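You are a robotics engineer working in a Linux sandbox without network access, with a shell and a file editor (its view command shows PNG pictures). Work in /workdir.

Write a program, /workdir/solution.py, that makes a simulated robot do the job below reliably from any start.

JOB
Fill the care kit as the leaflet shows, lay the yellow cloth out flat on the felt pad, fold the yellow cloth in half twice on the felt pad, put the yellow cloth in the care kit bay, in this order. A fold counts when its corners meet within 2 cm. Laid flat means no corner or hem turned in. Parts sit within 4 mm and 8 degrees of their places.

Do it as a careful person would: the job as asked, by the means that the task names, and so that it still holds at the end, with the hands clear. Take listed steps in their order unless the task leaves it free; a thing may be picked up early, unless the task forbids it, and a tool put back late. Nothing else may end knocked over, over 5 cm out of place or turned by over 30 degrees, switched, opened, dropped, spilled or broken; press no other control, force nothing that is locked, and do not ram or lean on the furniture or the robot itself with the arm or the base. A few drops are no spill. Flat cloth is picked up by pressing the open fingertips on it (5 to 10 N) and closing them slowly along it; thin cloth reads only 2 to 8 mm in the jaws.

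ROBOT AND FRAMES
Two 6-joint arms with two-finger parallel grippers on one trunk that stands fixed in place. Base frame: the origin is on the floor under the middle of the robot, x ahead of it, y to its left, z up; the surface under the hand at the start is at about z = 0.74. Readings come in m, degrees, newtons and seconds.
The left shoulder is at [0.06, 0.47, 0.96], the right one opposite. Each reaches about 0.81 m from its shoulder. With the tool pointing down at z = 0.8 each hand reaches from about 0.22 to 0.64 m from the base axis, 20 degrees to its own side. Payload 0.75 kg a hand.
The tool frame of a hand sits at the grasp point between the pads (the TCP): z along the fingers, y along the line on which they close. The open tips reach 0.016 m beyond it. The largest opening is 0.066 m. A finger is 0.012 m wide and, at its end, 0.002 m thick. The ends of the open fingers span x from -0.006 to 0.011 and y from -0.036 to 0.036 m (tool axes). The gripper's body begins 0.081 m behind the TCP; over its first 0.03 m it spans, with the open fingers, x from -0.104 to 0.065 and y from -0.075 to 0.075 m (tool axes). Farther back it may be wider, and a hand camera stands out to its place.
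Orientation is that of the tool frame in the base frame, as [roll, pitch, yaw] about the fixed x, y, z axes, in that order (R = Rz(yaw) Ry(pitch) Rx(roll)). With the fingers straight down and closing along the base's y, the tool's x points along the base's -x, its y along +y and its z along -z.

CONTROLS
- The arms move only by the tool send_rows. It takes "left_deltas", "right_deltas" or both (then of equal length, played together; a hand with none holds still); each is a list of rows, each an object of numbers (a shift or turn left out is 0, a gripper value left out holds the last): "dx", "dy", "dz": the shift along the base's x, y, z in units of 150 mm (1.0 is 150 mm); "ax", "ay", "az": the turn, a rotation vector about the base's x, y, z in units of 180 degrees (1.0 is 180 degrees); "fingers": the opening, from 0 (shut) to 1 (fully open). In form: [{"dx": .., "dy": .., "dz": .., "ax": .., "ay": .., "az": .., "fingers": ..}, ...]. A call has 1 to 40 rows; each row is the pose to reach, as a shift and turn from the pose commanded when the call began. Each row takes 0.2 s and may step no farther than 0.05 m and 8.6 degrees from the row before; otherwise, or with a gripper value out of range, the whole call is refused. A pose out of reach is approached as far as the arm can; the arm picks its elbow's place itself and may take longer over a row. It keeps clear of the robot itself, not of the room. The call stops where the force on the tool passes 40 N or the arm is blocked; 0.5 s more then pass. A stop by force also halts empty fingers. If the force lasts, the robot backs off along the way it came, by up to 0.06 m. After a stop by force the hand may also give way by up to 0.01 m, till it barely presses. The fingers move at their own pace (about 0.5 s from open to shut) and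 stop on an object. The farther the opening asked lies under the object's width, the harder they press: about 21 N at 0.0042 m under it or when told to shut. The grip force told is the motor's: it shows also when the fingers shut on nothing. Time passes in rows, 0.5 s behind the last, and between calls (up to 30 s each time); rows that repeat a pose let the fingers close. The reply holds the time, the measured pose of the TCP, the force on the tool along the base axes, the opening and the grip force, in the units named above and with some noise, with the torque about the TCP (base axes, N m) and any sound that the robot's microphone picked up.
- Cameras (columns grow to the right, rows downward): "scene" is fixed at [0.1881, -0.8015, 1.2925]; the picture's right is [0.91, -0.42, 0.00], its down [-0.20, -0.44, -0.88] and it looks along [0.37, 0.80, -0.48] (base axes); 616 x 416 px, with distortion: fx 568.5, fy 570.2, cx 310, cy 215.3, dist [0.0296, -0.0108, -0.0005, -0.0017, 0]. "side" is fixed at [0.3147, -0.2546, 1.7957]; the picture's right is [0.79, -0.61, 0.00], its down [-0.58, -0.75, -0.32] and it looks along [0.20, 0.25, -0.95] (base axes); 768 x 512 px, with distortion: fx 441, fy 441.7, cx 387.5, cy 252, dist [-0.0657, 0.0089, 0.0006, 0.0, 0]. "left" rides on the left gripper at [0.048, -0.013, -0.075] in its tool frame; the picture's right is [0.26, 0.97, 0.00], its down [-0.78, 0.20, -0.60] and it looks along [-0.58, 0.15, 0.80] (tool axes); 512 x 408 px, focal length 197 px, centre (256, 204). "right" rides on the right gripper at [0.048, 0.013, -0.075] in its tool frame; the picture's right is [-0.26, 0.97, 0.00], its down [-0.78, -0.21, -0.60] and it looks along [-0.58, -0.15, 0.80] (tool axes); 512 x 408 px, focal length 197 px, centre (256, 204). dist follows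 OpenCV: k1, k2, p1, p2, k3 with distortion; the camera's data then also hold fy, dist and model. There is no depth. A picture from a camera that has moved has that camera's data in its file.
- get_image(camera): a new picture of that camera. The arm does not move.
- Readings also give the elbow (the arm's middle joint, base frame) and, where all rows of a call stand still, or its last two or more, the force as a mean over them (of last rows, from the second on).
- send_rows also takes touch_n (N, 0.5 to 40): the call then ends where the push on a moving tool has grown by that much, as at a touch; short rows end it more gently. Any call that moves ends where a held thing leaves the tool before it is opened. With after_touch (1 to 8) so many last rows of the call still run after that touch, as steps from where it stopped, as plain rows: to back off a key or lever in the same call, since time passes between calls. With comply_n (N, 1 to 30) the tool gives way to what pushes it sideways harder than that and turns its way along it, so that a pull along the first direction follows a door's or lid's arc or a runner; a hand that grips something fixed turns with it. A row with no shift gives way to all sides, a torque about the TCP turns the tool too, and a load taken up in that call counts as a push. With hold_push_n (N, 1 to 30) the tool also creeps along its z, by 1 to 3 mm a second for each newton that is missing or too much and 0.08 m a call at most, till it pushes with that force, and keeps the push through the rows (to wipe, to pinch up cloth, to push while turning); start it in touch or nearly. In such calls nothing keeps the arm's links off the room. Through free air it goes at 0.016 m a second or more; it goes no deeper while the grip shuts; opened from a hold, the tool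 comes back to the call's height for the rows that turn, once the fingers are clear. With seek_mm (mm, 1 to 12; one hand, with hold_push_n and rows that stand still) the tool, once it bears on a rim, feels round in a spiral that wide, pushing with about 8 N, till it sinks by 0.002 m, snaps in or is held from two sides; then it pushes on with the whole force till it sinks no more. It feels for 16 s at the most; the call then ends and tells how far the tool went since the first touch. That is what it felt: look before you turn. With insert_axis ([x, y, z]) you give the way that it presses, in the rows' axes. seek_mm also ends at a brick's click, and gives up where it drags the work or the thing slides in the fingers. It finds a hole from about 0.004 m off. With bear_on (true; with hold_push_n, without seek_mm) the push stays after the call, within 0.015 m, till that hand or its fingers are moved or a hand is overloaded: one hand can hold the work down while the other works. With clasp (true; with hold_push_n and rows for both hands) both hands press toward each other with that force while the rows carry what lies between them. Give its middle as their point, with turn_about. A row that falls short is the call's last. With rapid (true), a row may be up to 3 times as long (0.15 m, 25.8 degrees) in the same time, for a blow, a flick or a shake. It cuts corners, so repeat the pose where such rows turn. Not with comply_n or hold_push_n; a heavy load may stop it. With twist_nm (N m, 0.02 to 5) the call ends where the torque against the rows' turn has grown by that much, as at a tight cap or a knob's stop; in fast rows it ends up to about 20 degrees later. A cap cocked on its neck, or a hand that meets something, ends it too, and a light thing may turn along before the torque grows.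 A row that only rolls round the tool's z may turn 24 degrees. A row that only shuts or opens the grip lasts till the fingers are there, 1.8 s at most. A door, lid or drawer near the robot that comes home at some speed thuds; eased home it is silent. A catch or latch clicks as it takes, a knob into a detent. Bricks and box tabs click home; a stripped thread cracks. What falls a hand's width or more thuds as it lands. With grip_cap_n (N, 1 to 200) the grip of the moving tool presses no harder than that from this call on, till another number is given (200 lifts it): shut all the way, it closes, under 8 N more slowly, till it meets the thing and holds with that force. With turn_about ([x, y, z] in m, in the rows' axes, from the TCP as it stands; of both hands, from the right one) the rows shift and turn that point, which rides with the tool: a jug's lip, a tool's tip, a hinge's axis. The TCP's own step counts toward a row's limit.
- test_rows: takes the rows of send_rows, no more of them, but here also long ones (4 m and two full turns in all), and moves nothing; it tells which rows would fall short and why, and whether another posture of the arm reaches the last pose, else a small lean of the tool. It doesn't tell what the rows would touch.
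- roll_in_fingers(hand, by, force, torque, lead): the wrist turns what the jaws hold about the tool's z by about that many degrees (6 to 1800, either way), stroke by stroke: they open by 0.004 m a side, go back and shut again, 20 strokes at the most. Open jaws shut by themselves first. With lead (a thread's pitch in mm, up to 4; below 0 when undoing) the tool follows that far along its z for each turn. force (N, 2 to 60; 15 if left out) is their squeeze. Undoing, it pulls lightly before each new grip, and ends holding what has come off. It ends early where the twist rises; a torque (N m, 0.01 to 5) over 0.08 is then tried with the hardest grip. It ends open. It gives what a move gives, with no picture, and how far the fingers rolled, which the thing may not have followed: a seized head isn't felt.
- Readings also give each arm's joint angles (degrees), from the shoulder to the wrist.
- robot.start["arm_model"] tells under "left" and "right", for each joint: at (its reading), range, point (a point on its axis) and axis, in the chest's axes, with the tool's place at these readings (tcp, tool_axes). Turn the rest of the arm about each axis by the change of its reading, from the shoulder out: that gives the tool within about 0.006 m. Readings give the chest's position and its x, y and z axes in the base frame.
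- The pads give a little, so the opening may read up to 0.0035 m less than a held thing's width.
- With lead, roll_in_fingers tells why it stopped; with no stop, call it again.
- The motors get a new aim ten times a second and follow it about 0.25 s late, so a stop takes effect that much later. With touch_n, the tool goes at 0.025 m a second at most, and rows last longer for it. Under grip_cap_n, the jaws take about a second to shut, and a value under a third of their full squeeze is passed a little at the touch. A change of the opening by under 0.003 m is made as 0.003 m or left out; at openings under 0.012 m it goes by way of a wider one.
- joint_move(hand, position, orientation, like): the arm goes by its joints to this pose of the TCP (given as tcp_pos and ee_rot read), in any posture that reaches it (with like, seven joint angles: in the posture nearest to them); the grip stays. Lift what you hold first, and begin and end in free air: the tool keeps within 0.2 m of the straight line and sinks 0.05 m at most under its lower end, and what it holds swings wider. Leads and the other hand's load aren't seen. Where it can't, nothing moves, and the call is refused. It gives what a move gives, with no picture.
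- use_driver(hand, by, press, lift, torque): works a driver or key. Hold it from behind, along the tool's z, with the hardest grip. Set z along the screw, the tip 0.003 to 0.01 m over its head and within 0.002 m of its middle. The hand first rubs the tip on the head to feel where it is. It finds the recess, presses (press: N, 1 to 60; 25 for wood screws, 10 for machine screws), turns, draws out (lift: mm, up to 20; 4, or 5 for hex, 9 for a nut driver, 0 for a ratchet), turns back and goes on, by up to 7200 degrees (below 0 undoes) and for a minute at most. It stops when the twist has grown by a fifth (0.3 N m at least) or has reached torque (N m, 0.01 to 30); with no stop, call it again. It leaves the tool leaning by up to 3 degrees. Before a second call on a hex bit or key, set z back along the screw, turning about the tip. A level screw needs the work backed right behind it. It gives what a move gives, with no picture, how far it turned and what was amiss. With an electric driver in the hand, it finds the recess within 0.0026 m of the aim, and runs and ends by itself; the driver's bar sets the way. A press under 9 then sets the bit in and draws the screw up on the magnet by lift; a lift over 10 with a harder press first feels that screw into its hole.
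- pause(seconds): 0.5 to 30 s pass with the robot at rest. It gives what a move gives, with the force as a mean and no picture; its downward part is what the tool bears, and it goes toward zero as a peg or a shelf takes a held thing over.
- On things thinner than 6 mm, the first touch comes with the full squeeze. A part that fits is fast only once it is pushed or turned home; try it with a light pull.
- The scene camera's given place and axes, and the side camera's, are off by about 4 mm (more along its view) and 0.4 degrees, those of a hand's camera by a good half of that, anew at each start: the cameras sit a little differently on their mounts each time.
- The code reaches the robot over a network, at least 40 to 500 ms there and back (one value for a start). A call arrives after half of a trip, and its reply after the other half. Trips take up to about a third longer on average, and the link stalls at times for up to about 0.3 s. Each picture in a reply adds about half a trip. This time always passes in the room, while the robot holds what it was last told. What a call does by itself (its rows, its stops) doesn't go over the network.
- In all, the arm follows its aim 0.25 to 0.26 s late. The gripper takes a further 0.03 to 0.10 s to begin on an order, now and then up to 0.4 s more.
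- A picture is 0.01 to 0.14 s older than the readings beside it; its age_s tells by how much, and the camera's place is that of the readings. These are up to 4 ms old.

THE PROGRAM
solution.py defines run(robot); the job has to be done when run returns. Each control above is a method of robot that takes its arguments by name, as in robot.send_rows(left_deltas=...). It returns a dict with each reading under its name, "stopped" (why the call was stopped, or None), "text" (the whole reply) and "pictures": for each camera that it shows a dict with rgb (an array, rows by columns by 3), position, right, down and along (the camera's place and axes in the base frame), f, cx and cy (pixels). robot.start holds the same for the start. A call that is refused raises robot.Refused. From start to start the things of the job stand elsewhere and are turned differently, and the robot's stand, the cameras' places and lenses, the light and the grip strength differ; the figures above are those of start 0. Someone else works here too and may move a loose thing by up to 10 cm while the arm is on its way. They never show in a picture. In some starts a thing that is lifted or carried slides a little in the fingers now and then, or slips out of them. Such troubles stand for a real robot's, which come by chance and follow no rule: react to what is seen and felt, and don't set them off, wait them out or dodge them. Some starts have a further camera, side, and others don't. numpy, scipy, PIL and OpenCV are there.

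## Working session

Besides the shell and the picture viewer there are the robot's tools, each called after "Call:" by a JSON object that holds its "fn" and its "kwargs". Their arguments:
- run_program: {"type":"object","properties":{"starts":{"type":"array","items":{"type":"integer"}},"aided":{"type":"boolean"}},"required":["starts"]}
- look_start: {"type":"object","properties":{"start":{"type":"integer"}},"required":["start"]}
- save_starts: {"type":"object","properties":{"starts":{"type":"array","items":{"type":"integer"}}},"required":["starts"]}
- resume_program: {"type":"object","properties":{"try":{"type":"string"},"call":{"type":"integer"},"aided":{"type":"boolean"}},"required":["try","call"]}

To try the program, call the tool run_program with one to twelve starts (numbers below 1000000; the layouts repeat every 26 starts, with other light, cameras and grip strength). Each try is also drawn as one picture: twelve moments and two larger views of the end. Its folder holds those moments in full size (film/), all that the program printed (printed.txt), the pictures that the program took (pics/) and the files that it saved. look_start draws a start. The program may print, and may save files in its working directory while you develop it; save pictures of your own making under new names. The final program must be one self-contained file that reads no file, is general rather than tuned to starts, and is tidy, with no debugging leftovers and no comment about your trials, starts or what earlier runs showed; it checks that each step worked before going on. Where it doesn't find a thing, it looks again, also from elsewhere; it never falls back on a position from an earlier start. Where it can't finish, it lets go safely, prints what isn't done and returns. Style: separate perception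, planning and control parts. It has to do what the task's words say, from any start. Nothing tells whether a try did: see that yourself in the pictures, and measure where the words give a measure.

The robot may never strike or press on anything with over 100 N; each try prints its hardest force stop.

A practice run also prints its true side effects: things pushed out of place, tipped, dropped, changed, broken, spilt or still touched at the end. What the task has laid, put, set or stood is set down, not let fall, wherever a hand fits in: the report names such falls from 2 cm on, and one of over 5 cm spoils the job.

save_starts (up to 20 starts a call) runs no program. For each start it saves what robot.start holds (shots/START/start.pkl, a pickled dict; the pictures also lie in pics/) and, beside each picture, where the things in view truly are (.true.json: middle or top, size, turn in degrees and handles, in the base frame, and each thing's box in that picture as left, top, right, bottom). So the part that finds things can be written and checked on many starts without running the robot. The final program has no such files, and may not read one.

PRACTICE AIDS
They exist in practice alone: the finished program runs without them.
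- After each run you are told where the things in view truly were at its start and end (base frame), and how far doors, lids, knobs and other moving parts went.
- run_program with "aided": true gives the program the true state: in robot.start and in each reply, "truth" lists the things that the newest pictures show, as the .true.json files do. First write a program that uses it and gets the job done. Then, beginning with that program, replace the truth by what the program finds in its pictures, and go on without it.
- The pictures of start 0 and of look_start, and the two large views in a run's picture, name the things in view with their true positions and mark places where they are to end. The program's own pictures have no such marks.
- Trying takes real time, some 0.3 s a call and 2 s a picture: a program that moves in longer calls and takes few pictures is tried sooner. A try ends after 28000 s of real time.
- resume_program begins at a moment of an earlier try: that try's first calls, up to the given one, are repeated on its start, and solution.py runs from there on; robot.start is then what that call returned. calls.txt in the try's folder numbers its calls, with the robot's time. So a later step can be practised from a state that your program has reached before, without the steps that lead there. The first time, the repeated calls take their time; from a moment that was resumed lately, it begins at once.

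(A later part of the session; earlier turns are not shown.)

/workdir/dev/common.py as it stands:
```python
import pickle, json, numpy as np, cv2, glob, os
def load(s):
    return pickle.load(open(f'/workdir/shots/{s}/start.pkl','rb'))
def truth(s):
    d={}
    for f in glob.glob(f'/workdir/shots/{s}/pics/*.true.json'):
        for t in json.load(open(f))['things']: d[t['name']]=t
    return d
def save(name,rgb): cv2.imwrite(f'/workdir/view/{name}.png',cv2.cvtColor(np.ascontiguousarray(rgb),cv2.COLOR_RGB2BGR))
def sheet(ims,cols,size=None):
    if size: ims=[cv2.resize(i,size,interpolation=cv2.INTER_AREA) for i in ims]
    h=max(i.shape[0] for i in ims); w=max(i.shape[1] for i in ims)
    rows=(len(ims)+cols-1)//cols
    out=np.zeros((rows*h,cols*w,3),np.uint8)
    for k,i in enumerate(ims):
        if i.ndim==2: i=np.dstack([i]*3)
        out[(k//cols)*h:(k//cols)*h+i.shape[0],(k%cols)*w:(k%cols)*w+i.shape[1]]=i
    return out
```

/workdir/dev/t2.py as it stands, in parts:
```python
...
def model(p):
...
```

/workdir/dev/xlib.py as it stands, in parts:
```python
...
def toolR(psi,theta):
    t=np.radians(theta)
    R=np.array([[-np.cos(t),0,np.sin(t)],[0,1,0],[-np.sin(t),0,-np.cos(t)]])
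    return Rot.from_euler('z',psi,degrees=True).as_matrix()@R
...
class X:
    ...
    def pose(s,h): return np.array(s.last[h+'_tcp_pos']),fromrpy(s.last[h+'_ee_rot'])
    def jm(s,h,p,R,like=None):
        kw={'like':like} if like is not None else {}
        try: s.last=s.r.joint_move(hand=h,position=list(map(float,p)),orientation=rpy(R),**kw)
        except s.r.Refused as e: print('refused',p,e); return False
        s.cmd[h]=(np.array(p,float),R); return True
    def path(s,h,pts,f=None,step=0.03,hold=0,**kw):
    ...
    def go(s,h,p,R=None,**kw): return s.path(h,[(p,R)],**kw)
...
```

```bash
cd /workdir; d=$(ls -d runs/* | tail -1); echo $d; cat $d/printed.txt | sed 's/  */ /g; s/, / /g'
```

```text
runs/006_start5
jm 3.6 [ -5.8 -3.7 -11.6] [ -5.8 -3.7 -11.6] [-178.9 38.5 -179.4] [-11.2 -10.0 3.1] [43.8 48.7 0.0 64.5 -38.9 44.5 66.5]
pause 4.7 [ -4.8 -3.2 -11. ] [ -4.8 -3.2 -11. ] [-179.0 38.7 -179.4] [-7.6 -7.1 1.7] [43.8 48.8 0.0 64.4 -39.0 44.4 66.5]
pause 5.8 [ -4.7 -3.1 -10.9] [ -4.7 -3.1 -10.9] [-179.0 38.7 -179.4] [-7.2 -7.5 2.3] [43.8 48.8 0.0 64.4 -39.0 44.4 66.5]
pause 6.8 [ -4.6 -3. -10.9] [ -4.6 -3. -10.9] [-179.0 38.7 -179.4] [-7.5 -5.4 3.0] [43.8 48.8 0.0 64.4 -39.0 44.3 66.5]
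x1 7.7 [ -5.5 -2.9 -10.9] [ -4.5 -2.9 -10.9] [-179.0 38.7 -179.4] [-8.6 -6.9 3.6] [43.8 48.8 0.0 64.3 -39.0 44.3 66.5]
x1 8.5 [ -5.5 -2.4 -11.6] [ -3.5 -2.4 -11.6] [-179.1 38.8 -179.5] [-11.0 -11.5 2.4] [43.7 49.1 0.0 64.0 -39.0 44.3 66.5]
x1 9.3 [ -5. -2. -11.2] [ -2. -2. -11.2] [-179.2 38.9 -179.4] [-10.4 -10.0 1.4] [43.7 49.2 0.0 63.7 -38.9 44.3 66.3]
x1 10.1 [ -5.2 -1.8 -10.8] [ -1.2 -1.8 -10.8] [-179.3 38.9 -179.4] [-11.4 -11.7 2.0] [43.6 49.4 0.0 63.3 -38.7 44.3 66.0]
x1 10.8 [ -5.3 -1.5 -11.4] [ -0.3 -1.5 -11.4] [-179.3 38.9 -179.4] [-12.2 -11.8 1.6] [43.5 49.6 0.0 63.0 -38.6 44.4 65.9]
x1 11.6 [ -5. -1.4 -10.7] [ 1. -1.4 -10.7] [-179.3 38.9 -179.5] [-11.8 -11.4 2.1] [43.5 49.7 0.0 62.6 -38.5 44.5 65.6]
x1 12.4 [ -5.1 -1.7 -11. ] [ 1.9 -1.7 -11. ] [-179.3 38.9 -179.5] [-12.4 -11.8 1.4] [43.4 49.9 0.0 62.3 -38.4 44.6 65.4]
x1 13.2 [ -4. -1.8 -11. ] [ 4. -1.8 -11. ] [-179.3 38.9 -179.4] [-11.8 -10.8 1.4] [43.2 50.2 0.0 61.7 -38.2 44.7 65.0]
x-1 13.9 [ -2.8 -1.8 -11.1] [ 4.2 -1.8 -11.1] [-179.3 38.9 -179.5] [-0.5 0.1 2.2] [43.2 50.2 0.0 61.6 -38.1 44.7 65.1]
x-1 14.7 [ -1.7 -1.9 -11.1] [ 4.3 -1.9 -11.1] [-179.4 38.9 -179.7] [2.7 2.1 1.7] [43.2 50.2 0.0 61.7 -38.2 44.8 65.2]
x-1 15.5 [ -1.9 -3.2 -13.3] [ 3.1 -3.2 -13.3] [-179.2 38.8 -179.7] [7.0 7.1 0.9] [43.2 50.3 0.0 62.0 -38.4 44.7 65.5]
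x-1 16.3 [ -1.4 -3.7 -15.3] [ 2.6 -3.7 -15.3] [-179.0 38.6 -179.6] [8.0 7.6 0.4] [43.2 50.3 0.0 62.3 -38.4 44.6 65.6]
x-1 17.1 [ -2. -3.9 -16.7] [ 1. -3.9 -16.7] [-178.9 38.6 -179.6] [8.3 7.1 -0.8] [43.3 50.3 0.0 62.6 -38.6 44.6 65.9]
x-1 17.8 [ -2.1 -4.2 -18.4] [ -0.1 -4.2 -18.4] [-178.7 38.4 -179.4] [9.8 8.8 -2.2] [43.4 50.3 0.0 62.9 -38.7 44.5 66.0]
x-1 18.6 [ -2.2 -3.7 -19.2] [ -1.2 -3.7 -19.2] [-178.6 38.4 -179.4] [10.6 10.2 -3.1] [43.5 50.2 0.0 63.1 -38.8 44.5 66.2]
x-1 19.4 [ -2.6 -4.9 -22. ] [ -2.6 -4.9 -22. ] [-178.4 38.2 -179.2] [12.1 12.2 -2.9] [43.5 50.2 0.0 63.6 -38.9 44.3 66.4]
x-1 20.1 [ -1.7 -4.8 -21.9] [ -2.7 -4.8 -21.9] [-178.4 38.2 -179.3] [9.8 10.0 -2.6] [43.5 50.2 0.0 63.6 -39.0 44.3 66.5]
x-1 20.9 [ -2.6 -5.3 -24.4] [ -4.6 -5.3 -24.4] [-178.2 38.1 -179.2] [14.0 12.0 -4.2] [43.6 50.2 0.0 64.1 -39.2 44.2 66.9]
x-1 21.7 [ -3. -5.1 -25.7] [ -6. -5.1 -25.7] [-178.1 38.0 -179.1] [13.8 12.6 -4.8] [43.8 50.2 0.0 64.4 -39.3 44.2 67.1]
x-1 22.4 [ -2.9 -5.6 -26.3] [ -6.9 -5.6 -26.3] [-178.0 37.9 -179.1] [14.1 13.4 -5.1] [43.8 50.1 0.0 64.7 -39.5 44.1 67.3]
x1 23.2 [ -3.9 -5.6 -26.1] [ -6.9 -5.6 -26.1] [-178.1 38.0 -179.1] [13.9 13.0 -5.7] [43.8 50.0 0.0 64.7 -39.5 44.1 67.3]
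x1 24.0 [ -5. -5.6 -25.9] [ -7. -5.6 -25.9] [-178.1 38.0 -179.1] [3.4 4.0 -5.0] [43.8 50.0 0.0 64.8 -39.5 44.1 67.3]
x1 24.8 [ -5.8 -5.7 -25.5] [ -6.8 -5.7 -25.5] [-178.1 38.0 -179.0] [1.9 1.8 -3.6] [43.8 50.0 0.0 64.7 -39.5 44.1 67.2]
x1 25.5 [ -6.2 -4.6 -23.8] [ -6.2 -4.6 -23.8] [-178.2 38.1 -178.9] [-5.1 -4.1 -3.4] [43.8 49.9 0.0 64.5 -39.3 44.1 66.9]
y1 26.4 [ -6. -5.1 -22.6] [ -6. -4.1 -22.6] [-178.3 38.1 -179.0] [-4.6 -5.5 -2.5] [43.8 49.9 0.0 64.3 -39.2 44.1 66.8]
y1 27.2 [ -5.4 -6.1 -21.6] [ -5.4 -4.1 -21.6] [-178.4 38.2 -179.1] [-5.2 -5.0 -2.6] [43.8 49.9 0.0 64.2 -39.2 44.2 66.8]
y1 28.0 [ -4.2 -5.9 -19.5] [ -4.2 -2.9 -19.5] [-178.6 38.4 -179.3] [-7.0 -7.0 -1.4] [43.8 49.9 0.0 63.8 -39.1 44.4 66.8]
y1 28.7 [ -3.6 -5.2 -16.8] [ -3.6 -1.2 -16.8] [-178.8 38.6 -179.4] [-7.9 -8.6 0.5] [43.9 49.9 0.0 63.3 -39.0 44.6 66.7]
y1 29.5 [ -3.2 -5.7 -16. ] [ -3.2 -0.7 -16. ] [-178.9 38.6 -179.5] [-8.0 -8.5 -0.4] [43.9 49.9 0.0 63.1 -38.9 44.7 66.6]
y1 30.3 [ -3.1 -5.1 -13.1] [ -3.1 0.9 -13.1] [-179.1 38.8 -179.6] [-10.4 -11.7 1.3] [44.0 49.9 0.0 62.7 -38.8 45.0 66.5]
y1 31.1 [ -2.8 -4.9 -11.4] [ -2.8 2.1 -11.4] [-179.2 38.9 -179.7] [-11.8 -11.6 1.8] [44.1 49.9 0.0 62.3 -38.8 45.2 66.4]
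y1 31.8 [ -3. -5.5 -11. ] [ -3. 2.5 -11. ] [-179.2 38.9 -179.7] [-12.4 -11.9 2.0] [44.1 49.9 0.0 62.3 -38.7 45.3 66.4]
y-1 32.6 [ -2.9 -4.4 -11. ] [ -2.9 2.6 -11. ] [-179.2 38.9 -179.7] [-11.0 -10.9 1.4] [44.1 49.9 0.0 62.2 -38.7 45.3 66.4]
y-1 33.4 [ -2.6 -3.1 -10.8] [ -2.6 2.9 -10.8] [-179.2 38.9 -179.7] [-0.7 0.6 1.8] [44.1 50.0 0.0 62.2 -38.7 45.3 66.4]
y-1 34.1 [ -2.7 -2.1 -11. ] [ -2.7 2.9 -11. ] [-179.2 38.9 -179.7] [0.1 1.8 2.0] [44.1 50.0 0.0 62.2 -38.7 45.3 66.4]
y-1 34.9 [ -2.9 -0.8 -12.2] [ -2.9 3.2 -12.2] [-179.3 38.9 -179.6] [5.5 6.6 1.8] [44.1 50.0 0.0 62.4 -38.7 45.0 66.4]
y-1 35.7 [ -3.6 -0.8 -13.3] [ -3.6 2.2 -13.3] [-179.1 38.8 -179.5] [5.7 7.3 -0.5] [44.1 50.0 0.0 62.5 -38.7 44.9 66.4]
y-1 36.5 [ -4.2 -0.4 -15.6] [ -4.2 1.6 -15.6] [-179.0 38.7 -179.3] [8.1 7.6 -0.4] [44.1 50.0 0.0 63.0 -38.9 44.7 66.5]
y-1 37.3 [ -3.5 -1.2 -16.9] [ -3.5 -0.2 -16.9] [-178.9 38.6 -179.3] [9.2 9.3 -0.7] [43.9 50.0 0.0 63.2 -38.9 44.6 66.5]
y-1 38.0 [ -3.7 -0.4 -17.4] [ -3.7 -0.4 -17.4] [-178.8 38.5 -179.2] [9.0 9.2 -1.6] [43.9 50.0 0.0 63.3 -38.9 44.5 66.5]
y-1 38.8 [ -3.8 -1.8 -19.6] [ -3.8 -2.8 -19.6] [-178.6 38.4 -179.1] [11.3 10.4 -2.4] [43.7 50.0 0.0 63.7 -39.0 44.3 66.5]
y-1 39.6 [ -4.7 -1.9 -21.6] [ -4.7 -3.9 -21.6] [-178.4 38.2 -179.0] [10.6 11.3 -3.5] [43.7 49.9 0.0 64.1 -39.1 44.1 66.6]
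y-1 40.4 [ -3.9 -1.7 -22. ] [ -3.9 -4.7 -22. ] [-178.4 38.2 -179.0] [10.7 12.1 -1.8] [43.6 49.9 0.0 64.2 -39.1 44.0 66.6]
y-1 41.1 [ -4.2 -2.3 -23.3] [ -4.2 -6.3 -23.3] [-178.3 38.1 -179.0] [11.9 12.1 -3.8] [43.5 49.9 0.0 64.5 -39.2 43.9 66.6]
y1 41.9 [ -4.3 -3.4 -23.2] [ -4.3 -6.4 -23.2] [-178.3 38.1 -179.0] [11.0 11.4 -3.1] [43.5 49.9 0.0 64.5 -39.2 43.9 66.6]
y1 42.6 [ -4.3 -4.4 -23.1] [ -4.3 -6.4 -23.1] [-178.3 38.1 -179.0] [6.5 6.8 -4.7] [43.5 49.9 0.0 64.5 -39.2 43.9 66.6]
y1 43.4 [ -4.4 -5.5 -22.9] [ -4.4 -6.5 -22.9] [-178.3 38.1 -179.0] [1.4 1.8 -4.2] [43.5 49.8 0.0 64.5 -39.2 43.9 66.6]
y1 44.2 [ -4.2 -6.4 -22.9] [ -4.2 -6.4 -22.9] [-178.2 38.1 -179.0] [-3.6 -4.2 -3.0] [43.5 49.8 0.0 64.5 -39.2 44.0 66.6]
z1 45.0 [ -4.4 -6.7 -24.8] [ -4.4 -6.7 -22.8] [-178.2 38.0 -179.1] [-3.1 -2.7 -4.0] [43.5 49.8 0.0 64.5 -39.1 44.2 66.6]
z1 45.8 [ -4.5 -6.6 -25.5] [ -4.5 -6.6 -21.5] [-178.1 37.9 -179.0] [-3.4 -3.8 -4.4] [43.5 49.8 0.0 64.2 -38.9 44.4 66.3]
z1 46.5 [ -4.7 -6.6 -27.3] [ -4.7 -6.6 -21.3] [-178.0 37.9 -179.0] [1.7 0.7 -4.9] [43.5 49.8 0.0 64.2 -38.8 44.5 66.1]
z1 47.3 [ -4.9 -6.9 -28.7] [ -4.9 -6.9 -20.7] [-177.8 37.7 -178.9] [-0.9 -1.6 -6.5] [43.5 49.7 0.0 64.1 -38.5 44.9 65.8]
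z1 48.0 [ -5.2 -6.9 -30.4] [ -5.2 -6.9 -20.4] [-177.8 37.6 -178.8] [0.7 0.4 -6.1] [43.5 49.7 0.0 64.0 -38.4 45.0 65.7]
z1 48.8 [ -5.5 -7.2 -31.4] [ -5.5 -7.2 -19.4] [-177.6 37.5 -178.7] [0.6 -1.1 -6.8] [43.5 49.6 0.0 64.0 -38.2 45.2 65.4]
z1 49.6 [ -5.1 -6.7 -31.4] [ -5.1 -6.7 -17.4] [-177.6 37.5 -178.7] [1.1 0.0 -6.2] [43.5 49.6 0.0 63.7 -38.0 45.5 65.1]
z1 50.4 [ -4.6 -6.6 -31.2] [ -4.6 -6.6 -15.2] [-177.8 37.7 -178.8] [3.6 1.6 -6.3] [43.6 49.4 0.0 63.6 -38.0 45.6 65.1]
z-1 51.1 [ -4.5 -6.5 -28.8] [ -4.5 -6.5 -14.8] [-177.8 37.7 -178.9] [8.1 7.1 -5.4] [43.6 49.4 0.0 63.6 -38.0 45.6 65.1]
z-1 51.9 [ -4.4 -6. -26.1] [ -4.4 -6. -14.1] [-177.9 37.8 -179.0] [7.9 7.3 -3.8] [43.6 49.3 0.0 63.6 -38.1 45.5 65.3]
z-1 52.7 [ -4.1 -5.7 -23.7] [ -4.1 -5.7 -13.7] [-178.1 37.9 -179.1] [5.7 4.2 -3.4] [43.6 49.3 0.0 63.6 -38.2 45.4 65.4]
z-1 53.4 [ -3.6 -5. -21.2] [ -3.6 -5. -13.2] [-178.4 38.2 -179.3] [7.5 8.3 -2.0] [43.6 49.3 0.0 63.6 -38.4 45.1 65.7]
z-1 54.2 [ -3.3 -4.7 -18.9] [ -3.3 -4.7 -12.9] [-178.5 38.3 -179.3] [4.6 5.6 -1.3] [43.6 49.3 0.0 63.6 -38.5 45.0 65.8]
z-1 55.0 [ -2.7 -4.3 -16.8] [ -2.7 -4.3 -12.8] [-178.7 38.4 -179.4] [2.2 1.6 -1.4] [43.6 49.3 0.0 63.6 -38.6 44.8 66.0]
z-1 55.8 [ -2. -3.8 -14.3] [ -2. -3.8 -12.3] [-179.0 38.7 -179.6] [6.6 6.0 0.0] [43.6 49.3 0.0 63.6 -38.8 44.6 66.3]
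z-1 56.5 [ -1.9 -3.6 -12.6] [ -1.9 -3.6 -12.6] [-179.1 38.8 -179.7] [6.0 5.1 1.1] [43.6 49.3 0.0 63.8 -39.0 44.3 66.6]
z-1 57.3 [ -1.5 -3.3 -10.5] [ -1.5 -3.3 -12.5] [-179.3 39.0 -179.8] [3.9 5.6 2.2] [43.6 49.3 0.0 63.8 -39.2 44.2 66.8]
z-1 58.1 [-1.4 -3.3 -8.4] [ -1.4 -3.3 -12.4] [-179.4 39.0 -179.8] [0.6 0.2 3.2] [43.6 49.3 0.0 63.8 -39.3 44.1 66.9]
z-1 58.9 [-1.1 -3.1 -6.8] [ -1.1 -3.1 -12.8] [-179.5 39.1 -179.9] [-1.2 -0.6 3.9] [43.6 49.4 0.0 63.8 -39.4 43.9 67.1]
z-1 59.6 [-0.8 -2.7 -5.4] [ -0.8 -2.7 -13.4] [-179.7 39.3 179.9] [2.7 3.3 3.8] [43.6 49.4 0.0 63.9 -39.7 43.6 67.6]
z1 60.4 [-1. -2.7 -7.7] [ -1. -2.7 -13.7] [-179.7 39.3 179.9] [0.3 0.0 2.1] [43.6 49.4 0.0 64.0 -39.7 43.6 67.6]
z1 61.2 [-1.3 -2.7 -9.9] [ -1.3 -2.7 -13.9] [-179.5 39.2 -179.9] [-1.5 -1.7 1.0] [43.6 49.4 0.0 64.0 -39.6 43.7 67.3]
z1 62.1 [ -1.7 -3. -12.3] [ -1.7 -3. -14.3] [-179.4 39.1 -179.8] [1.0 -0.1 -0.6] [43.6 49.4 0.0 64.0 -39.5 43.8 67.2]
z1 62.9 [ -2.6 -3.7 -15.1] [ -2.6 -3.7 -15.1] [-179.1 38.8 -179.6] [-1.9 -1.4 -0.4] [43.6 49.4 0.0 64.0 -39.3 44.1 66.9]
slow z 64.7 [-0.9 -2.2 -6.7] [ -0.9 -2.2 -26.7] [-179.7 39.2 -180.0] [0.4 1.0 4.2] [43.6 50.7 0.0 64.0 -40.6 42.6 68.7]
pause 65.7 [-1.1 -2.3 -7. ] [ -1.1 -2.3 -27. ] [-179.6 39.2 180.0] [0.6 0.6 3.8] [43.6 50.7 0.0 64.1 -40.6 42.6 68.7]
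slow z 67.5 [ -5.1 -5.8 -29.7] [ -5.1 -5.8 -29.7] [-177.9 37.8 -178.8] [3.1 1.4 -5.4] [43.6 50.7 0.0 64.1 -39.2 44.1 66.8]
pause 68.5 [ -5.2 -5.7 -28.9] [ -5.2 -5.7 -28.9] [-177.9 37.8 -178.9] [3.9 2.1 -6.0] [43.6 50.7 0.0 64.0 -39.2 44.1 66.8]
slow z 69.7 [ -3.3 -4.3 -17.5] [ -3.3 -4.3 -27.5] [-178.7 38.5 -179.4] [7.3 7.8 -1.7] [43.6 50.7 0.0 64.0 -39.8 43.5 67.7]
pause 70.8 [ -3.3 -4.3 -17.5] [ -3.3 -4.3 -27.5] [-178.6 38.5 -179.4] [7.4 6.3 -1.4] [43.6 50.6 0.0 64.1 -39.8 43.5 67.7]
slow z 71.9 [-1.6 -2.8 -7.1] [ -1.6 -2.8 -27.1] [-179.6 39.2 -180.0] [2.8 2.8 2.9] [43.6 50.7 0.0 64.2 -40.6 42.6 68.8]
pause 73.0 [-1.8 -2.9 -7.4] [ -1.8 -2.9 -27.4] [-179.6 39.1 180.0] [0.8 0.7 3.0] [43.6 50.7 0.0 64.3 -40.6 42.6 68.8]
slow z 74.8 [ -5.7 -6.1 -30. ] [ -5.7 -6.1 -30. ] [-177.8 37.7 -178.7] [2.0 1.3 -5.9] [43.6 50.6 0.0 64.3 -39.3 44.0 66.8]
pause 75.8 [ -5.4 -5.9 -29.3] [ -5.4 -5.9 -29.3] [-177.8 37.7 -178.8] [1.4 1.7 -5.9] [43.6 50.6 0.0 64.2 -39.2 44.1 66.8]
```

```bash
cd /workdir; mkdir -p dev/src; cat > dev/src/a_geometry.py <<'E'
import itertools
from dataclasses import dataclass, field

import cv2
import numpy as np
from scipy import ndimage
from scipy.spatial.transform import Rotation

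# ======================================================================================
# Geometry and kinematics
# ======================================================================================

UP = np.array([0.0, 0.0, 1.0])
DEG = np.pi / 180


def unit(v):
    v = np.asarray(v, float)
    return v / (np.linalg.norm(v, axis=-1, keepdims=True) + 1e-12)


def wrap(angle, period=2 * np.pi):
    return (angle + period / 2) % period - period / 2


def _plane_turn(angle, i, j):
    angle = np.asarray(angle, float)
    R = np.zeros(angle.shape + (3, 3))
    R[..., 3 - i - j, 3 - i - j] = 1
    R[..., i, i] = R[..., j, j] = np.cos(angle)
    R[..., j, i] = np.sin(angle)
    R[..., i, j] = -np.sin(angle)
    return R


def rot_y(angle):
    return _plane_turn(angle, 2, 0)


def rot_z(angle):
    return _plane_turn(angle, 0, 1)


def rot_exp(vector):
    return Rotation.from_rotvec(vector).as_matrix()


def rot_log(R):
    return Rotation.from_matrix(R).as_rotvec()


def heading_vector(angle):
    return np.array([np.cos(angle), np.sin(angle), 0.0])


def tool_rotation(heading, lean):
    """Fingers down, closing level and across `heading`, their tips swung toward it by `lean`."""
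    return rot_z(heading) @ rot_y(np.pi - np.asarray(lean, float))


@dataclass
class Pose:
    R: np.ndarray
    p: np.ndarray

    def __matmul__(self, other):
        return Pose(self.R @ other.R, self.R @ other.p + self.p)

    def inverse(self):
        return Pose(self.R.T, -self.R.T @ self.p)

    def apply(self, points):
        return np.asarray(points) @ self.R.T + self.p

    def local(self, points):
        return (np.asarray(points) - self.p) @ self.R

    def shifted(self, shift):
        return Pose(self.R, self.p + shift)

    def raised(self, height):
        return self.shifted(UP * height)

    def nudged(self, step):
        """Turned about its own origin by step[:3] and shifted by step[3:], in the parent's axes."""
        return Pose(rot_exp(step[:3]) @ self.R, self.p + step[3:])

    def step_to(self, other):
        return np.r_[rot_log(other.R @ self.R.T), other.p - self.p]

    @property
    def yaw(self):
        return np.arctan2(self.R[1, 0], self.R[0, 0])


def upright(x, y, z, yaw=0.0):
    return Pose(rot_z(yaw), np.array([x, y, z], float))


class Kinematics:
    """One arm: waist, shoulder, elbow and a spherical wrist. Joint values are its readings in radians."""

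    JOINTS = [0, 1, 3, 4, 5, 6]
    REACH = 0.590

    def __init__(self, model, chest):
        points = np.array(model["point"]) + chest
        self.side = float(np.sign(model["axis"][0][2]))
        self.shoulder = points[1]
        upper = points[3] - points[1]
        self.upper = np.linalg.norm(upper)
        self.fore = np.linalg.norm(points[5] - points[3])
        self.hand = np.linalg.norm(np.array(model["tcp"]) + chest - points[5])
        outward = upper @ heading_vector(self.side * model["at"][0] * DEG)
        self.crook = np.arctan2(outward, upper[2]) - model["at"][1] * DEG
        self.limits = np.array(model["range"])[self.JOINTS] * DEG

    def chain(self, q):
        """Joint axes, points on them, tool rotation and TCP, for one posture or an array of them."""
        q = np.asarray(q, float)
        waist = rot_z(self.side * q[..., 0])
        upper = waist @ rot_y(q[..., 1] + self.crook)
        fore = waist @ rot_y(q[..., 1] + q[..., 2])
        rolled = fore @ rot_z(self.side * q[..., 3])
        tool = rolled @ rot_y(q[..., 4]) @ rot_z(self.side * q[..., 5])
        elbow = self.shoulder + self.upper * upper[..., 2]
        wrist = elbow + self.fore * fore[..., 2]
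        shoulder = np.broadcast_to(self.shoulder, elbow.shape)
        axes = [self.side * waist[..., 2], waist[..., 1], waist[..., 1],
                self.side * fore[..., 2], rolled[..., 1], self.side * tool[..., 2]]
        points = [shoulder, shoulder, elbow, wrist, wrist, wrist]
        return np.stack(axes, -2), np.stack(points, -2), tool, wrist + self.hand * tool[..., 2]

    def forward(self, q):
        return Pose(*self.chain(q)[2:])

    def jacobian(self, q):
        axes, points, _, tcp = self.chain(q)
        return np.vstack([axes.T, np.cross(axes, tcp - points).T])

    def postures(self, R, p):
        """Both elbow-up postures for tool poses, shape (..., 2, 6), and the wrist's distance from the shoulder."""
        w = p - self.hand * R[..., 2] - self.shoulder
        azimuth = np.arctan2(w[..., 1], w[..., 0])
        span = np.linalg.norm(w, axis=-1)
        cosine = (span ** 2 - self.upper ** 2 - self.fore ** 2) / (2 * self.upper * self.fore)
        bend = np.arccos(np.clip(cosine, -1, 1))
        upper = np.arctan2(np.hypot(w[..., 0], w[..., 1]), w[..., 2]) - np.arctan2(
            self.fore * np.sin(bend), self.upper + self.fore * np.cos(bend))
        M = np.swapaxes(rot_z(azimuth) @ rot_y(upper + bend), -1, -2) @ R
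        pitch = np.arccos(np.clip(M[..., 2, 2], -1, 1))
        roll = np.arctan2(M[..., 1, 2], M[..., 0, 2])
        spin = np.arctan2(M[..., 2, 1], -M[..., 2, 0])
        arm = [self.side * azimuth, upper - self.crook, bend + self.crook]
        plain = np.stack(arm + [self.side * roll, pitch, self.side * spin], -1)
        flipped = np.stack(arm + [wrap(self.side * roll + np.pi), -pitch, wrap(self.side * spin + np.pi)], -1)
        return np.stack([plain, flipped], -2), span

    def within_limits(self, q, margin=4 * DEG):
        return np.all((q > self.limits[:, 0] + margin) & (q < self.limits[:, 1] - margin), axis=-1)

    def inverse(self, pose, near, reach=REACH):
        """The posture for a pose that lies nearest to `near`, or None where there is none."""
        options, span = self.postures(pose.R, pose.p)
        options = [q for q in options if self.within_limits(q)]
        if span > reach or not options:
            return None
        return min(options, key=lambda q: np.abs(q - near).sum())

    def gravity_torque(self, q):
        axes, points, _, tcp = self.chain(q)
        links = [(0.8, (points[1] + points[2]) / 2, 2), (0.75, (points[2] + points[3]) / 2, 3),
                 (0.6, (points[3] + tcp) / 2, 6)]
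        torque = np.zeros(6)
        for mass, centre, carriers in links:
            torque[:carriers] -= 9.81 * mass * (axes * np.cross(centre - points, UP)).sum(1)[:carriers]
        return torque
E
cat > solution.py <<'E'
import sys; sys.path.insert(0,'/workdir/dev'); sys.path.insert(0,'/workdir/dev/src')
from xlib import *
from a_geometry import *
def run(robot):
    x=X(robot); rec=[]; rng=np.random.default_rng(int(robot.start['left_tcp_pos'][0]*1e4))
    for h in('right','left'):
        K=Kinematics(robot.start['arm_model'][h],np.array([0,0,.96]))
        o='left' if h=='right' else 'right'
        x.jm(o,[0.35,0.47*K.side,1.02],toolR(0,0))
        q=np.radians(x.last[h+'_joint angles'])[K.JOINTS]; n=0
        def like(q): return np.insert(np.degrees(q),2,0).tolist()
        while n<14:
            p=np.array([rng.uniform(.35,.68),K.side*rng.uniform(-.45,.05),rng.uniform(.90,.95)])
            P=Pose(tool_rotation(K.side*rng.uniform(-30,80)*DEG,rng.uniform(0,55)*DEG),p)
            t=K.inverse(P,np.array([0,0,0,0,1,0]),0.585)
            if t is None or abs(t[4])<15*DEG or abs(t[3])>100*DEG: continue
            n+=1; s=rng.choice([-1,1],6); amp=np.array([2,3.5,2.5,3,3,3])*DEG
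            A=K.forward(t-s*amp)
            if not x.jm(h,A.p,A.R,like(t-s*amp)): continue
            for a,b,sg in((t-s*amp,t,s),(t,t+s*amp*.5,s),(t+s*amp*.5,t-s*amp*.6,-s)):
                pts=[K.forward(a+(b-a)*k/6) for k in range(1,7)]
                x.path(h,[(P.p,P.R) for P in pts],hold=2)
                rec.append((h,b,sg,{k:v for k,v in x.last.items() if k not in('pictures','truth')}))
    pickle.dump((robot.start['arm_model'],rec),open('rec.pkl','wb'))
E
```

```text
(no output)
```

Call:
{"fn": "run_program", "kwargs": {"starts": [1,2,3]}}

```text
start 1: the program ran to its end; ended at 236 s after 114 calls; force stops 0; side effects: none; picture: runs/007_start1/film.png
truly, at the start (base frame, m): care kit tray middle [0.507, -0.142, 0.753], turned -90.0 degrees; small oil bottle middle [0.735, -0.321, 0.783], turned -107.0 degrees; beeswax tin middle [0.681, -0.426, 0.752], turned -116.0 degrees; round wax dauber middle [0.59, -0.329, 0.776], turned -96.0 degrees; cork rubbing block middle [0.611, -0.442, 0.756], turned -103.0 degrees; cream filler stick middle [0.459, -0.397, 0.774], turned -86.0 degrees; orange filler stick middle [0.497, -0.344, 0.774], turned -86.0 degrees; red filler stick middle [0.501, -0.394, 0.774], turned -86.0 degrees; black filler stick middle [0.455, -0.347, 0.774], turned -86.0 degrees; yellow cloth middle [0.539, 0.19, 0.763], its own corners [[0.505, 0.179, 0.744], [0.56, 0.109, 0.744], [0.48, 0.16, 0.769], [0.612, 0.282, 0.748]], 20% lying open; felt pad top [0.555, 0.165, 0.743], turned -90.0 degrees; care kit bay top [0.453, -0.143, 0.746], turned -90.0 degrees; wax stick block middle [0.478, -0.37, 0.749], turned -86.0 degrees
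truly, at the end (base frame, m): care kit tray middle [0.507, -0.142, 0.753], turned -90.0 degrees; small oil bottle middle [0.735, -0.321, 0.783], turned -107.0 degrees; beeswax tin middle [0.681, -0.426, 0.752], turned -116.0 degrees; round wax dauber middle [0.59, -0.329, 0.776], turned -96.0 degrees; cork rubbing block middle [0.611, -0.442, 0.756], turned -103.0 degrees; cream filler stick middle [0.459, -0.397, 0.774], turned -86.0 degrees; orange filler stick middle [0.497, -0.344, 0.774], turned -86.0 degrees; red filler stick middle [0.501, -0.394, 0.774], turned -86.0 degrees; black filler stick middle [0.455, -0.347, 0.774], turned -86.0 degrees; yellow cloth middle [0.539, 0.19, 0.763], its own corners [[0.505, 0.179, 0.744], [0.56, 0.109, 0.744], [0.48, 0.16, 0.769], [0.612, 0.282, 0.748]], 20% lying open; felt pad top [0.555, 0.165, 0.743], turned -90.0 degrees; care kit bay top [0.453, -0.143, 0.746], turned -90.0 degrees; wax stick block middle [0.478, -0.37, 0.749], turned -86.0 degrees; leaflet middle [0.865, 0.044, 0.873], turned -89.0 degrees

start 2: the program ran to its end; ended at 261 s after 114 calls; force stops 0; side effects: none; picture: runs/007_start2/film.png
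truly, at the start (base frame, m): care kit tray middle [0.493, -0.066, 0.753], turned -86.0 degrees; small oil bottle middle [0.761, -0.21, 0.783], turned -106.0 degrees; beeswax tin middle [0.686, -0.246, 0.752], turned -94.0 degrees; round wax dauber middle [0.613, -0.239, 0.776], turned -73.0 degrees; cork rubbing block middle [0.578, -0.328, 0.756], turned -51.0 degrees; cream filler stick middle [0.425, -0.289, 0.774], turned -64.0 degrees; orange filler stick middle [0.44, -0.225, 0.774], turned -64.0 degrees; red filler stick middle [0.462, -0.27, 0.774], turned -64.0 degrees; black filler stick middle [0.403, -0.244, 0.774], turned -64.0 degrees; yellow cloth middle [0.54, 0.29, 0.763], its own corners [[0.505, 0.279, 0.744], [0.56, 0.209, 0.744], [0.48, 0.26, 0.769], [0.612, 0.382, 0.748]], 20% lying open; felt pad top [0.555, 0.265, 0.743], turned -90.0 degrees; care kit bay top [0.439, -0.07, 0.746], turned -86.0 degrees
truly, at the end (base frame, m): care kit tray middle [0.493, -0.066, 0.753], turned -86.0 degrees; small oil bottle middle [0.761, -0.21, 0.783], turned -106.0 degrees; beeswax tin middle [0.686, -0.246, 0.752], turned -94.0 degrees; round wax dauber middle [0.613, -0.239, 0.776], turned -73.0 degrees; cork rubbing block middle [0.578, -0.328, 0.756], turned -51.0 degrees; cream filler stick middle [0.425, -0.289, 0.774], turned -64.0 degrees; orange filler stick middle [0.44, -0.225, 0.774], turned -64.0 degrees; red filler stick middle [0.462, -0.27, 0.774], turned -64.0 degrees; black filler stick middle [0.403, -0.244, 0.774], turned -64.0 degrees; yellow cloth middle [0.54, 0.29, 0.763], its own corners [[0.505, 0.279, 0.744], [0.56, 0.209, 0.744], [0.48, 0.26, 0.769], [0.612, 0.382, 0.748]], 20% lying open; felt pad top [0.555, 0.265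, 0.743], turned -90.0 degrees; care kit bay top [0.439, -0.07, 0.746], turned -86.0 degrees; wax stick block middle [0.433, -0.257, 0.749], turned -64.0 degrees; leaflet middle [0.848, 0.083, 0.873], turned -95.0 degrees

start 3: the program ran to its end; ended at 267 s after 114 calls; force stops 0; side effects: none; picture: runs/007_start3/film.png
truly, at the start (base frame, m): care kit tray middle [0.575, 0.036, 0.753], turned -89.0 degrees; small oil bottle middle [0.692, -0.1, 0.783], turned -89.0 degrees; beeswax tin middle [0.664, -0.165, 0.752], turned -72.0 degrees; round wax dauber middle [0.494, -0.097, 0.776], turned -114.0 degrees; cork rubbing block middle [0.558, -0.234, 0.756], turned -62.0 degrees; cream filler stick middle [0.345, -0.166, 0.774], turned -97.0 degrees; orange filler stick middle [0.392, -0.121, 0.774], turned -97.0 degrees; red filler stick middle [0.387, -0.171, 0.774], turned -97.0 degrees; black filler stick middle [0.351, -0.116, 0.774], turned -97.0 degrees; yellow cloth middle [0.54, 0.39, 0.763], its own corners [[0.505, 0.379, 0.744], [0.56, 0.309, 0.744], [0.48, 0.36, 0.769], [0.612, 0.482, 0.748]], 20% lying open; felt pad top [0.555, 0.365, 0.743], turned -90.0 degrees; care kit bay top [0.521, 0.035, 0.746], turned -89.0 degrees; blue marking crayon middle [0.31, -0.97, 0.748], turned -90.0 degrees
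truly, at the end (base frame, m): care kit tray middle [0.575, 0.036, 0.753], turned -89.0 degrees; small oil bottle middle [0.692, -0.1, 0.783], turned -89.0 degrees; beeswax tin middle [0.664, -0.165, 0.752], turned -72.0 degrees; round wax dauber middle [0.494, -0.097, 0.776], turned -114.0 degrees; cork rubbing block middle [0.558, -0.234, 0.756], turned -62.0 degrees; cream filler stick middle [0.345, -0.166, 0.774], turned -97.0 degrees; orange filler stick middle [0.392, -0.121, 0.774], turned -97.0 degrees; red filler stick middle [0.387, -0.171, 0.774], turned -97.0 degrees; black filler stick middle [0.351, -0.116, 0.774], turned -97.0 degrees; yellow cloth middle [0.54, 0.39, 0.763], its own corners [[0.505, 0.379, 0.744], [0.56, 0.309, 0.744], [0.48, 0.36, 0.769], [0.612, 0.482, 0.748]], 20% lying open; felt pad top [0.555, 0.365, 0.743], turned -90.0 degrees; care kit bay top [0.521, 0.035, 0.746], turned -89.0 degrees; leaflet middle [0.856, 0.24, 0.873], turned -90.0 degrees; wax stick block middle [0.369, -0.143, 0.749], turned -97.0 degrees
```

```bash
cd /workdir/dev; cat > t4.py <<'E'
from common import *
import sys; sys.path.insert(0,'src')
from a_geometry import *
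np.set_printoptions(precision=3,suppress=True,linewidth=170)
import importlib.util
ALL={}
for s in(1,2,3):
    am,rec=pickle.load(open(f'../runs/007_start{s}/rec.pkl','rb'))
    for h in('right','left'):
        K=Kinematics(am[h],np.array([0,0,.96])); E=[];S=[];T=[];res=[]
        for hh,qc,sg,l in rec:
            if hh!=h: continue
            q=np.radians(l[h+'_joint angles'])[K.JOINTS]
            P=Pose(Rotation.from_euler('xyz',l[h+'_ee_rot'],degrees=True).as_matrix(),np.array(l[h+'_tcp_pos']))
            w=np.r_[[1/(.06*DEG)]*3,[1/1.2e-4]*3]
            A=np.vstack([K.jacobian(q)*w[:,None],np.eye(6)/(.05*DEG)]); b=np.r_[K.forward(q).step_to(P)*w,np.zeros(6)]
            dq=np.linalg.lstsq(A,b,rcond=None)[0]; res.append(dq/DEG); q=q+dq
            E.append((qc-q)/DEG); S.append(sg); T.append(-K.gravity_torque(q))
        E,S,T=map(np.array,(E,S,T)); print(s,h,K.upper,K.fore,K.hand,K.crook/DEG,'dq',np.mean(res,0),np.std(res,0))
        for j in range(6):
            A=np.c_[np.ones(len(E)),T[:,j],S[:,j],S[:,j]*abs(T[:,j])]
            if j in(0,5): A=A[:,[0,2]]
            elif j>2: A=A[:,:3]
            c=np.linalg.lstsq(A,E[:,j],rcond=None)[0]; print('  ',j,c,'rms',(E[:,j]-A@c).std().round(3),'tau',T[:,j].min().round(2),T[:,j].max().round(2))
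        ALL[s,h]=(E,S,T)
im=np.full((600,1800,3),255,np.uint8)
for j in range(6):
    for k,(key,(E,S,T)) in enumerate(ALL.items()):
        col=[(255,0,0),(200,100,0),(0,160,0),(0,200,200),(0,0,255),(150,0,200)][k]
        for e,t in zip(E[:,j],T[:,j]):
            sc=[1,30,80,300,300,1][j]; x0=[150,-0,0,150,150,150][j]
            cv2.circle(im,(int(j*300+x0+abs(t)*sc if j in(1,2) else j*300+x0+t*sc+k*(10 if j in(0,5) else 0)),int(200-e*100)),2,col,-1)
cv2.line(im,(0,200),(1800,200),(0,0,0)); save('a',im)
E
python3 t4.py
```

```text
1 right 0.30581904780441654 0.299960930789328 0.19972105547487976 11.236378494982343 dq [ 0.002 -0.002 -0.009  0.01  -0.009  0.013] [0.025 0.026 0.026 0.023 0.018 0.016]
   0 [0.019 0.137] rms 0.111 tau -0.0 -0.0
   1 [-0.162  0.163  0.148  0.103] rms 0.107 tau -7.65 -2.8
   2 [ 0.211  0.229  0.705 -0.139] rms 0.2 tau -3.13 -1.97
   3 [0.023 0.922 0.19 ] rms 0.232 tau -0.34 0.33
   4 [0.012 0.626 0.181] rms 0.175 tau -0.35 0.31
   5 [0.017 0.113] rms 0.273 tau -0.0 0.0
1 left 0.3058555377952147 0.29999121653808464 0.19972728907187418 11.224658479605033 dq [ 0.002  0.007 -0.012  0.008 -0.015  0.015] [0.029 0.029 0.024 0.016 0.02  0.015]
   0 [-0.007  0.132] rms 0.079 tau -0.0 -0.0
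   1 [-0.321  0.13   0.164  0.108] rms 0.095 tau -7.77 -4.04
   2 [ 0.624  0.387  0.662 -0.099] rms 0.177 tau -3.11 -2.47
   3 [-0.002  0.775  0.136] rms 0.227 tau -0.18 0.34
   4 [0.012 0.667 0.183] rms 0.166 tau -0.32 0.13
   5 [0.007 0.113] rms 0.255 tau -0.0 0.0
2 right 0.3058529875610177 0.2999530963334101 0.19977234543349587 11.234592409443506 dq [-0.007  0.006 -0.011  0.008 -0.013  0.014] [0.027 0.031 0.022 0.019 0.019 0.015]
   0 [0.031 0.182] rms 0.092 tau -0.0 -0.0
   1 [0.128 0.213 0.119 0.11 ] rms 0.136 tau -7.31 -2.28
   2 [-0.61  -0.086  0.407 -0.004] rms 0.195 tau -3.07 -2.14
   3 [-0.086  1.192  0.224] rms 0.312 tau -0.28 0.35
   4 [-0.013  0.753  0.118] rms 0.185 tau -0.41 0.15
   5 [0.116 0.202] rms 0.36 tau -0.0 0.0
2 left 0.3058486553836717 0.30004368015340704 0.19972325853540443 11.219969910370834 dq [ 0.003 -0.004 -0.006  0.011 -0.013  0.014] [0.03  0.026 0.025 0.019 0.02  0.016]
   0 [0.014 0.17 ] rms 0.107 tau -0.0 -0.0
   1 [-0.028  0.183  0.064  0.117] rms 0.104 tau -7.51 -2.85
   2 [-0.297  0.056  1.293 -0.349] rms 0.186 tau -3.06 -2.56
   3 [-0.023  1.317  0.121] rms 0.265 tau -0.23 0.2
   4 [-0.087  0.009  0.148] rms 0.189 tau -0.36 -0.02
   5 [0.106 0.132] rms 0.306 tau -0.0 0.0
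3 right 0.3058705935522407 0.2999530796641368 0.1997885632362373 11.238763658103624 dq [-0.005 -0.01  -0.007  0.015 -0.002  0.013] [0.028 0.028 0.026 0.02  0.021 0.013]
   0 [0.001 0.066] rms 0.082 tau -0.0 -0.0
   1 [-0.043  0.184  0.106  0.109] rms 0.098 tau -7.03 -2.09
   2 [ 0.302  0.27   1.115 -0.281] rms 0.144 tau -3.01 -2.14
   3 [-0.072  1.315  0.207] rms 0.212 tau -0.26 0.36
   4 [-0.065  0.506  0.163] rms 0.183 tau -0.4 0.14
   5 [0.025 0.095] rms 0.214 tau -0.0 0.0
3 left 0.3058726695865454 0.29994614516609475 0.19972025435593654 11.229706727580943 dq [-0.002  0.004 -0.013  0.01  -0.013  0.018] [0.028 0.028 0.022 0.018 0.018 0.013]
   0 [0.01  0.146] rms 0.072 tau -0.0 -0.0
   1 [0.064 0.197 0.045 0.122] rms 0.051 tau -7.44 -3.94
   2 [-0.04   0.134 -0.174  0.168] rms 0.158 tau -3.13 -2.26
   3 [-0.004  1.279  0.098] rms 0.264 tau -0.3 0.12
   4 [-0.063  0.223  0.257] rms 0.175 tau -0.38 0.09
   5 [0.071 0.089] rms 0.292 tau -0.0 0.0
```

View /workdir/view/a.png

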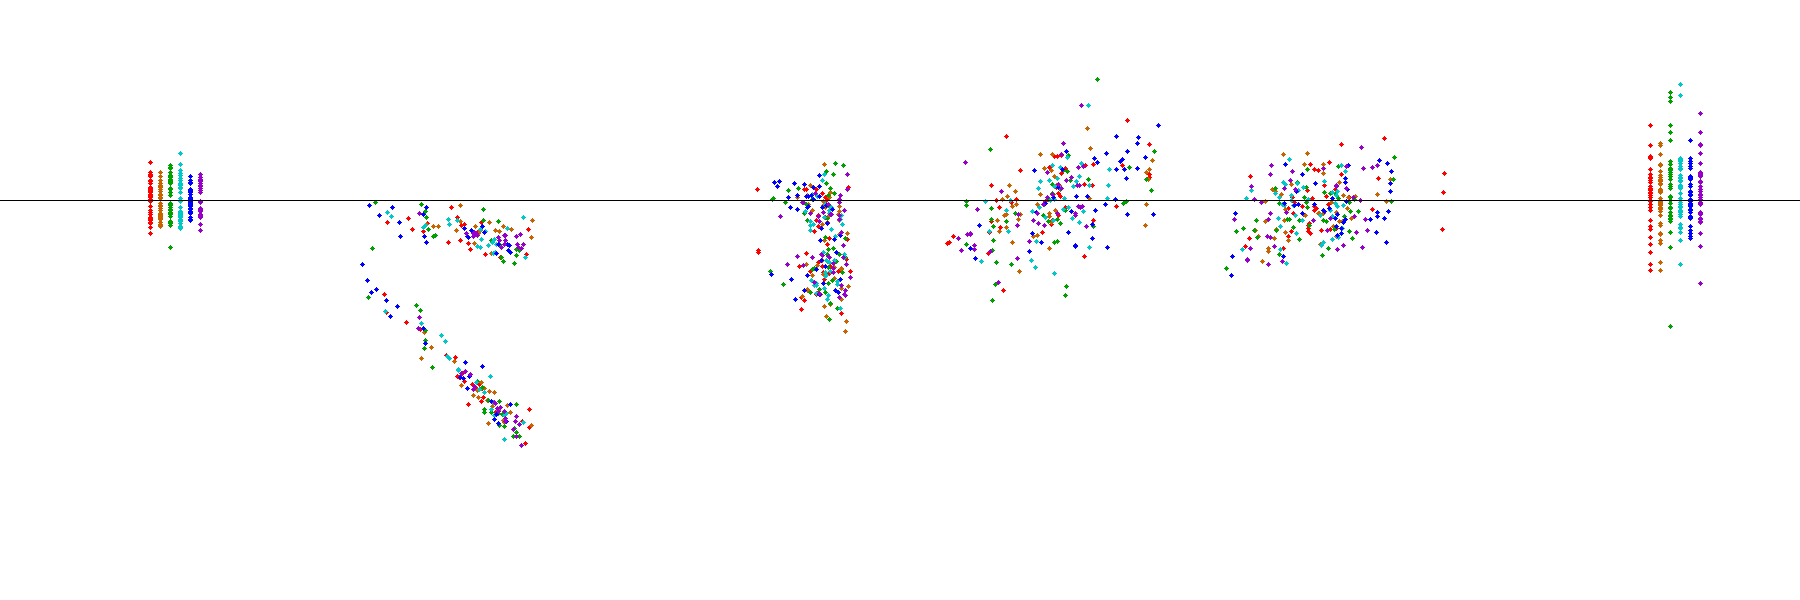

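```bash
cd /workdir/dev; cat >> t4.py <<'E'
print()
for key,(E,S,T) in ALL.items():
    E=E.reshape(-1,3,6); S=S.reshape(-1,3,6)[:,0]
    a=(E[:,1]-E[:,0])*S; b=((E[:,1]+E[:,0])/2-E[:,2])*S/2; m=((E[:,1]+E[:,0])/2+E[:,2])/2
    print(key,'same',a.mean(0),a.std(0),'\n      half',b.mean(0),b.std(0),'\n      mid',m.mean(0),m.std(0))
E
python3 t4.py | tail -19
```

```text
(1, 'right') same [-0.044 -0.036 -0.171  0.006  0.09  -0.125] [0.176 0.158 0.266 0.414 0.296 0.489] 
      half [0.135 0.713 0.317 0.194 0.182 0.124] [0.063 0.153 0.125 0.147 0.098 0.14 ] 
      mid [ 0.015 -1.053 -0.41   0.033 -0.049  0.006] [0.062 0.224 0.137 0.176 0.13  0.129]
(1, 'left') same [ 0.03   0.026 -0.04  -0.066 -0.017 -0.047] [0.115 0.163 0.254 0.355 0.228 0.38 ] 
      half [0.135 0.806 0.379 0.156 0.179 0.122] [0.052 0.113 0.084 0.098 0.096 0.128] 
      mid [ 0.001 -1.1   -0.467 -0.007 -0.077  0.026] [0.04  0.135 0.138 0.188 0.128 0.166]
(2, 'right') same [ 0.026 -0.023 -0.127  0.094 -0.081 -0.054] [0.094 0.204 0.3   0.48  0.273 0.54 ] 
      half [0.184 0.753 0.393 0.234 0.125 0.197] [0.057 0.175 0.093 0.184 0.085 0.219] 
      mid [ 0.031 -1.077 -0.382 -0.077 -0.096  0.104] [0.074 0.328 0.117 0.277 0.16  0.211]
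(2, 'left') same [ 0.017 -0.014 -0.048 -0.03  -0.023 -0.231] [0.11  0.149 0.254 0.524 0.286 0.573] 
      half [0.167 0.734 0.31  0.13  0.157 0.145] [0.045 0.144 0.109 0.121 0.109 0.106] 
      mid [ 0.006 -1.071 -0.446 -0.011 -0.094  0.103] [0.082 0.219 0.129 0.169 0.1   0.14 ]
(3, 'right') same [ 0.055 -0.066  0.01  -0.109  0.067 -0.044] [0.091 0.134 0.149 0.348 0.199 0.319] 
      half [0.069 0.636 0.388 0.197 0.16  0.104] [0.05  0.177 0.09  0.119 0.123 0.146] 
      mid [ 0.004 -0.942 -0.412  0.099 -0.091  0.012] [0.047 0.306 0.123 0.241 0.126 0.093]
(3, 'left') same [ 0.056  0.014  0.103  0.126 -0.145  0.061] [0.104 0.064 0.24  0.343 0.28  0.372] 
      half [0.144 0.823 0.318 0.073 0.264 0.1  ] [0.043 0.117 0.101 0.184 0.08  0.211] 
      mid [ 0.013 -1.191 -0.423 -0.07  -0.1    0.065] [0.03  0.181 0.095 0.239 0.11  0.169]
```

```bash
cd /workdir; cat > solution.py <<'E'
import sys; sys.path.insert(0,'/workdir/dev'); sys.path.insert(0,'/workdir/dev/src')
from xlib import *
from a_geometry import *
def run(robot):
    x=X(robot); rec=[]; h='right'
    K=Kinematics(robot.start['arm_model'][h],np.array([0,0,.96]))
    x.jm('left',[0.35,0.47,1.02],toolR(0,0))
    t=K.inverse(Pose(tool_rotation(0,35*DEG),np.array([.56,-.12,.92])),np.array([0,0,0,0,1,0]))
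    A=K.forward(t); x.jm(h,A.p,A.R,np.insert(np.degrees(t),2,0).tolist())
    s=np.array([1,1,-1,1,1,1])
    for rep,step in enumerate((.12,.12,.6)):
        for sg in(1,-1):
            for a in (np.arange(step,3.61,step) if sg>0 else np.arange(3.6-step,-.01,-step)):
                b=t+s*a*DEG; P=K.forward(b); x.go(h,P.p,P.R)
                rec.append((rep,sg,a,b,{k:v for k,v in x.last.items() if k not in('pictures','truth')}))
    pickle.dump((robot.start['arm_model'],rec),open('rec.pkl','wb'))
E
cat > dev/t5.py <<'E'
from common import *
import sys; sys.path.insert(0,'src')
from a_geometry import *
am,rec=pickle.load(open(sorted(glob.glob('../runs/*/rec.pkl'))[-1],'rb')); h='right'
K=Kinematics(am[h],np.array([0,0,.96]))
im=np.full((700,1800,3),255,np.uint8); prev=None
for rep,sg,a,qc,l in rec:
    q=np.radians(l[h+'_joint angles'])[K.JOINTS]
    P=Pose(Rotation.from_euler('xyz',l[h+'_ee_rot'],degrees=True).as_matrix(),np.array(l[h+'_tcp_pos']))
    w=np.r_[[1/(.06*DEG)]*3,[1/1.2e-4]*3]
    A=np.vstack([K.jacobian(q)*w[:,None],np.eye(6)/(.05*DEG)]); b=np.r_[K.forward(q).step_to(P)*w,np.zeros(6)]
    e=(qc-q-np.linalg.lstsq(A,b,rcond=None)[0])/DEG+[0,1.1,.4,0,0,0]
    pts=[(int((j%3)*600+20+a*150),int((j//3)*350+175-e[j]*150)) for j in range(6)]
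    if prev:
        for p,o in zip(pts,prev): cv2.line(im,p,o,[(255,0,0),(0,150,0),(0,0,255)][rep],1); cv2.circle(im,p,2,(0,0,0),-1)
    prev=pts
for y in(175,525): cv2.line(im,(0,y),(1800,y),(0,0,0)); cv2.line(im,(0,y-75),(1800,y-75),(200,200,200))
save('a',im)
E
```

```text
(no output)
```

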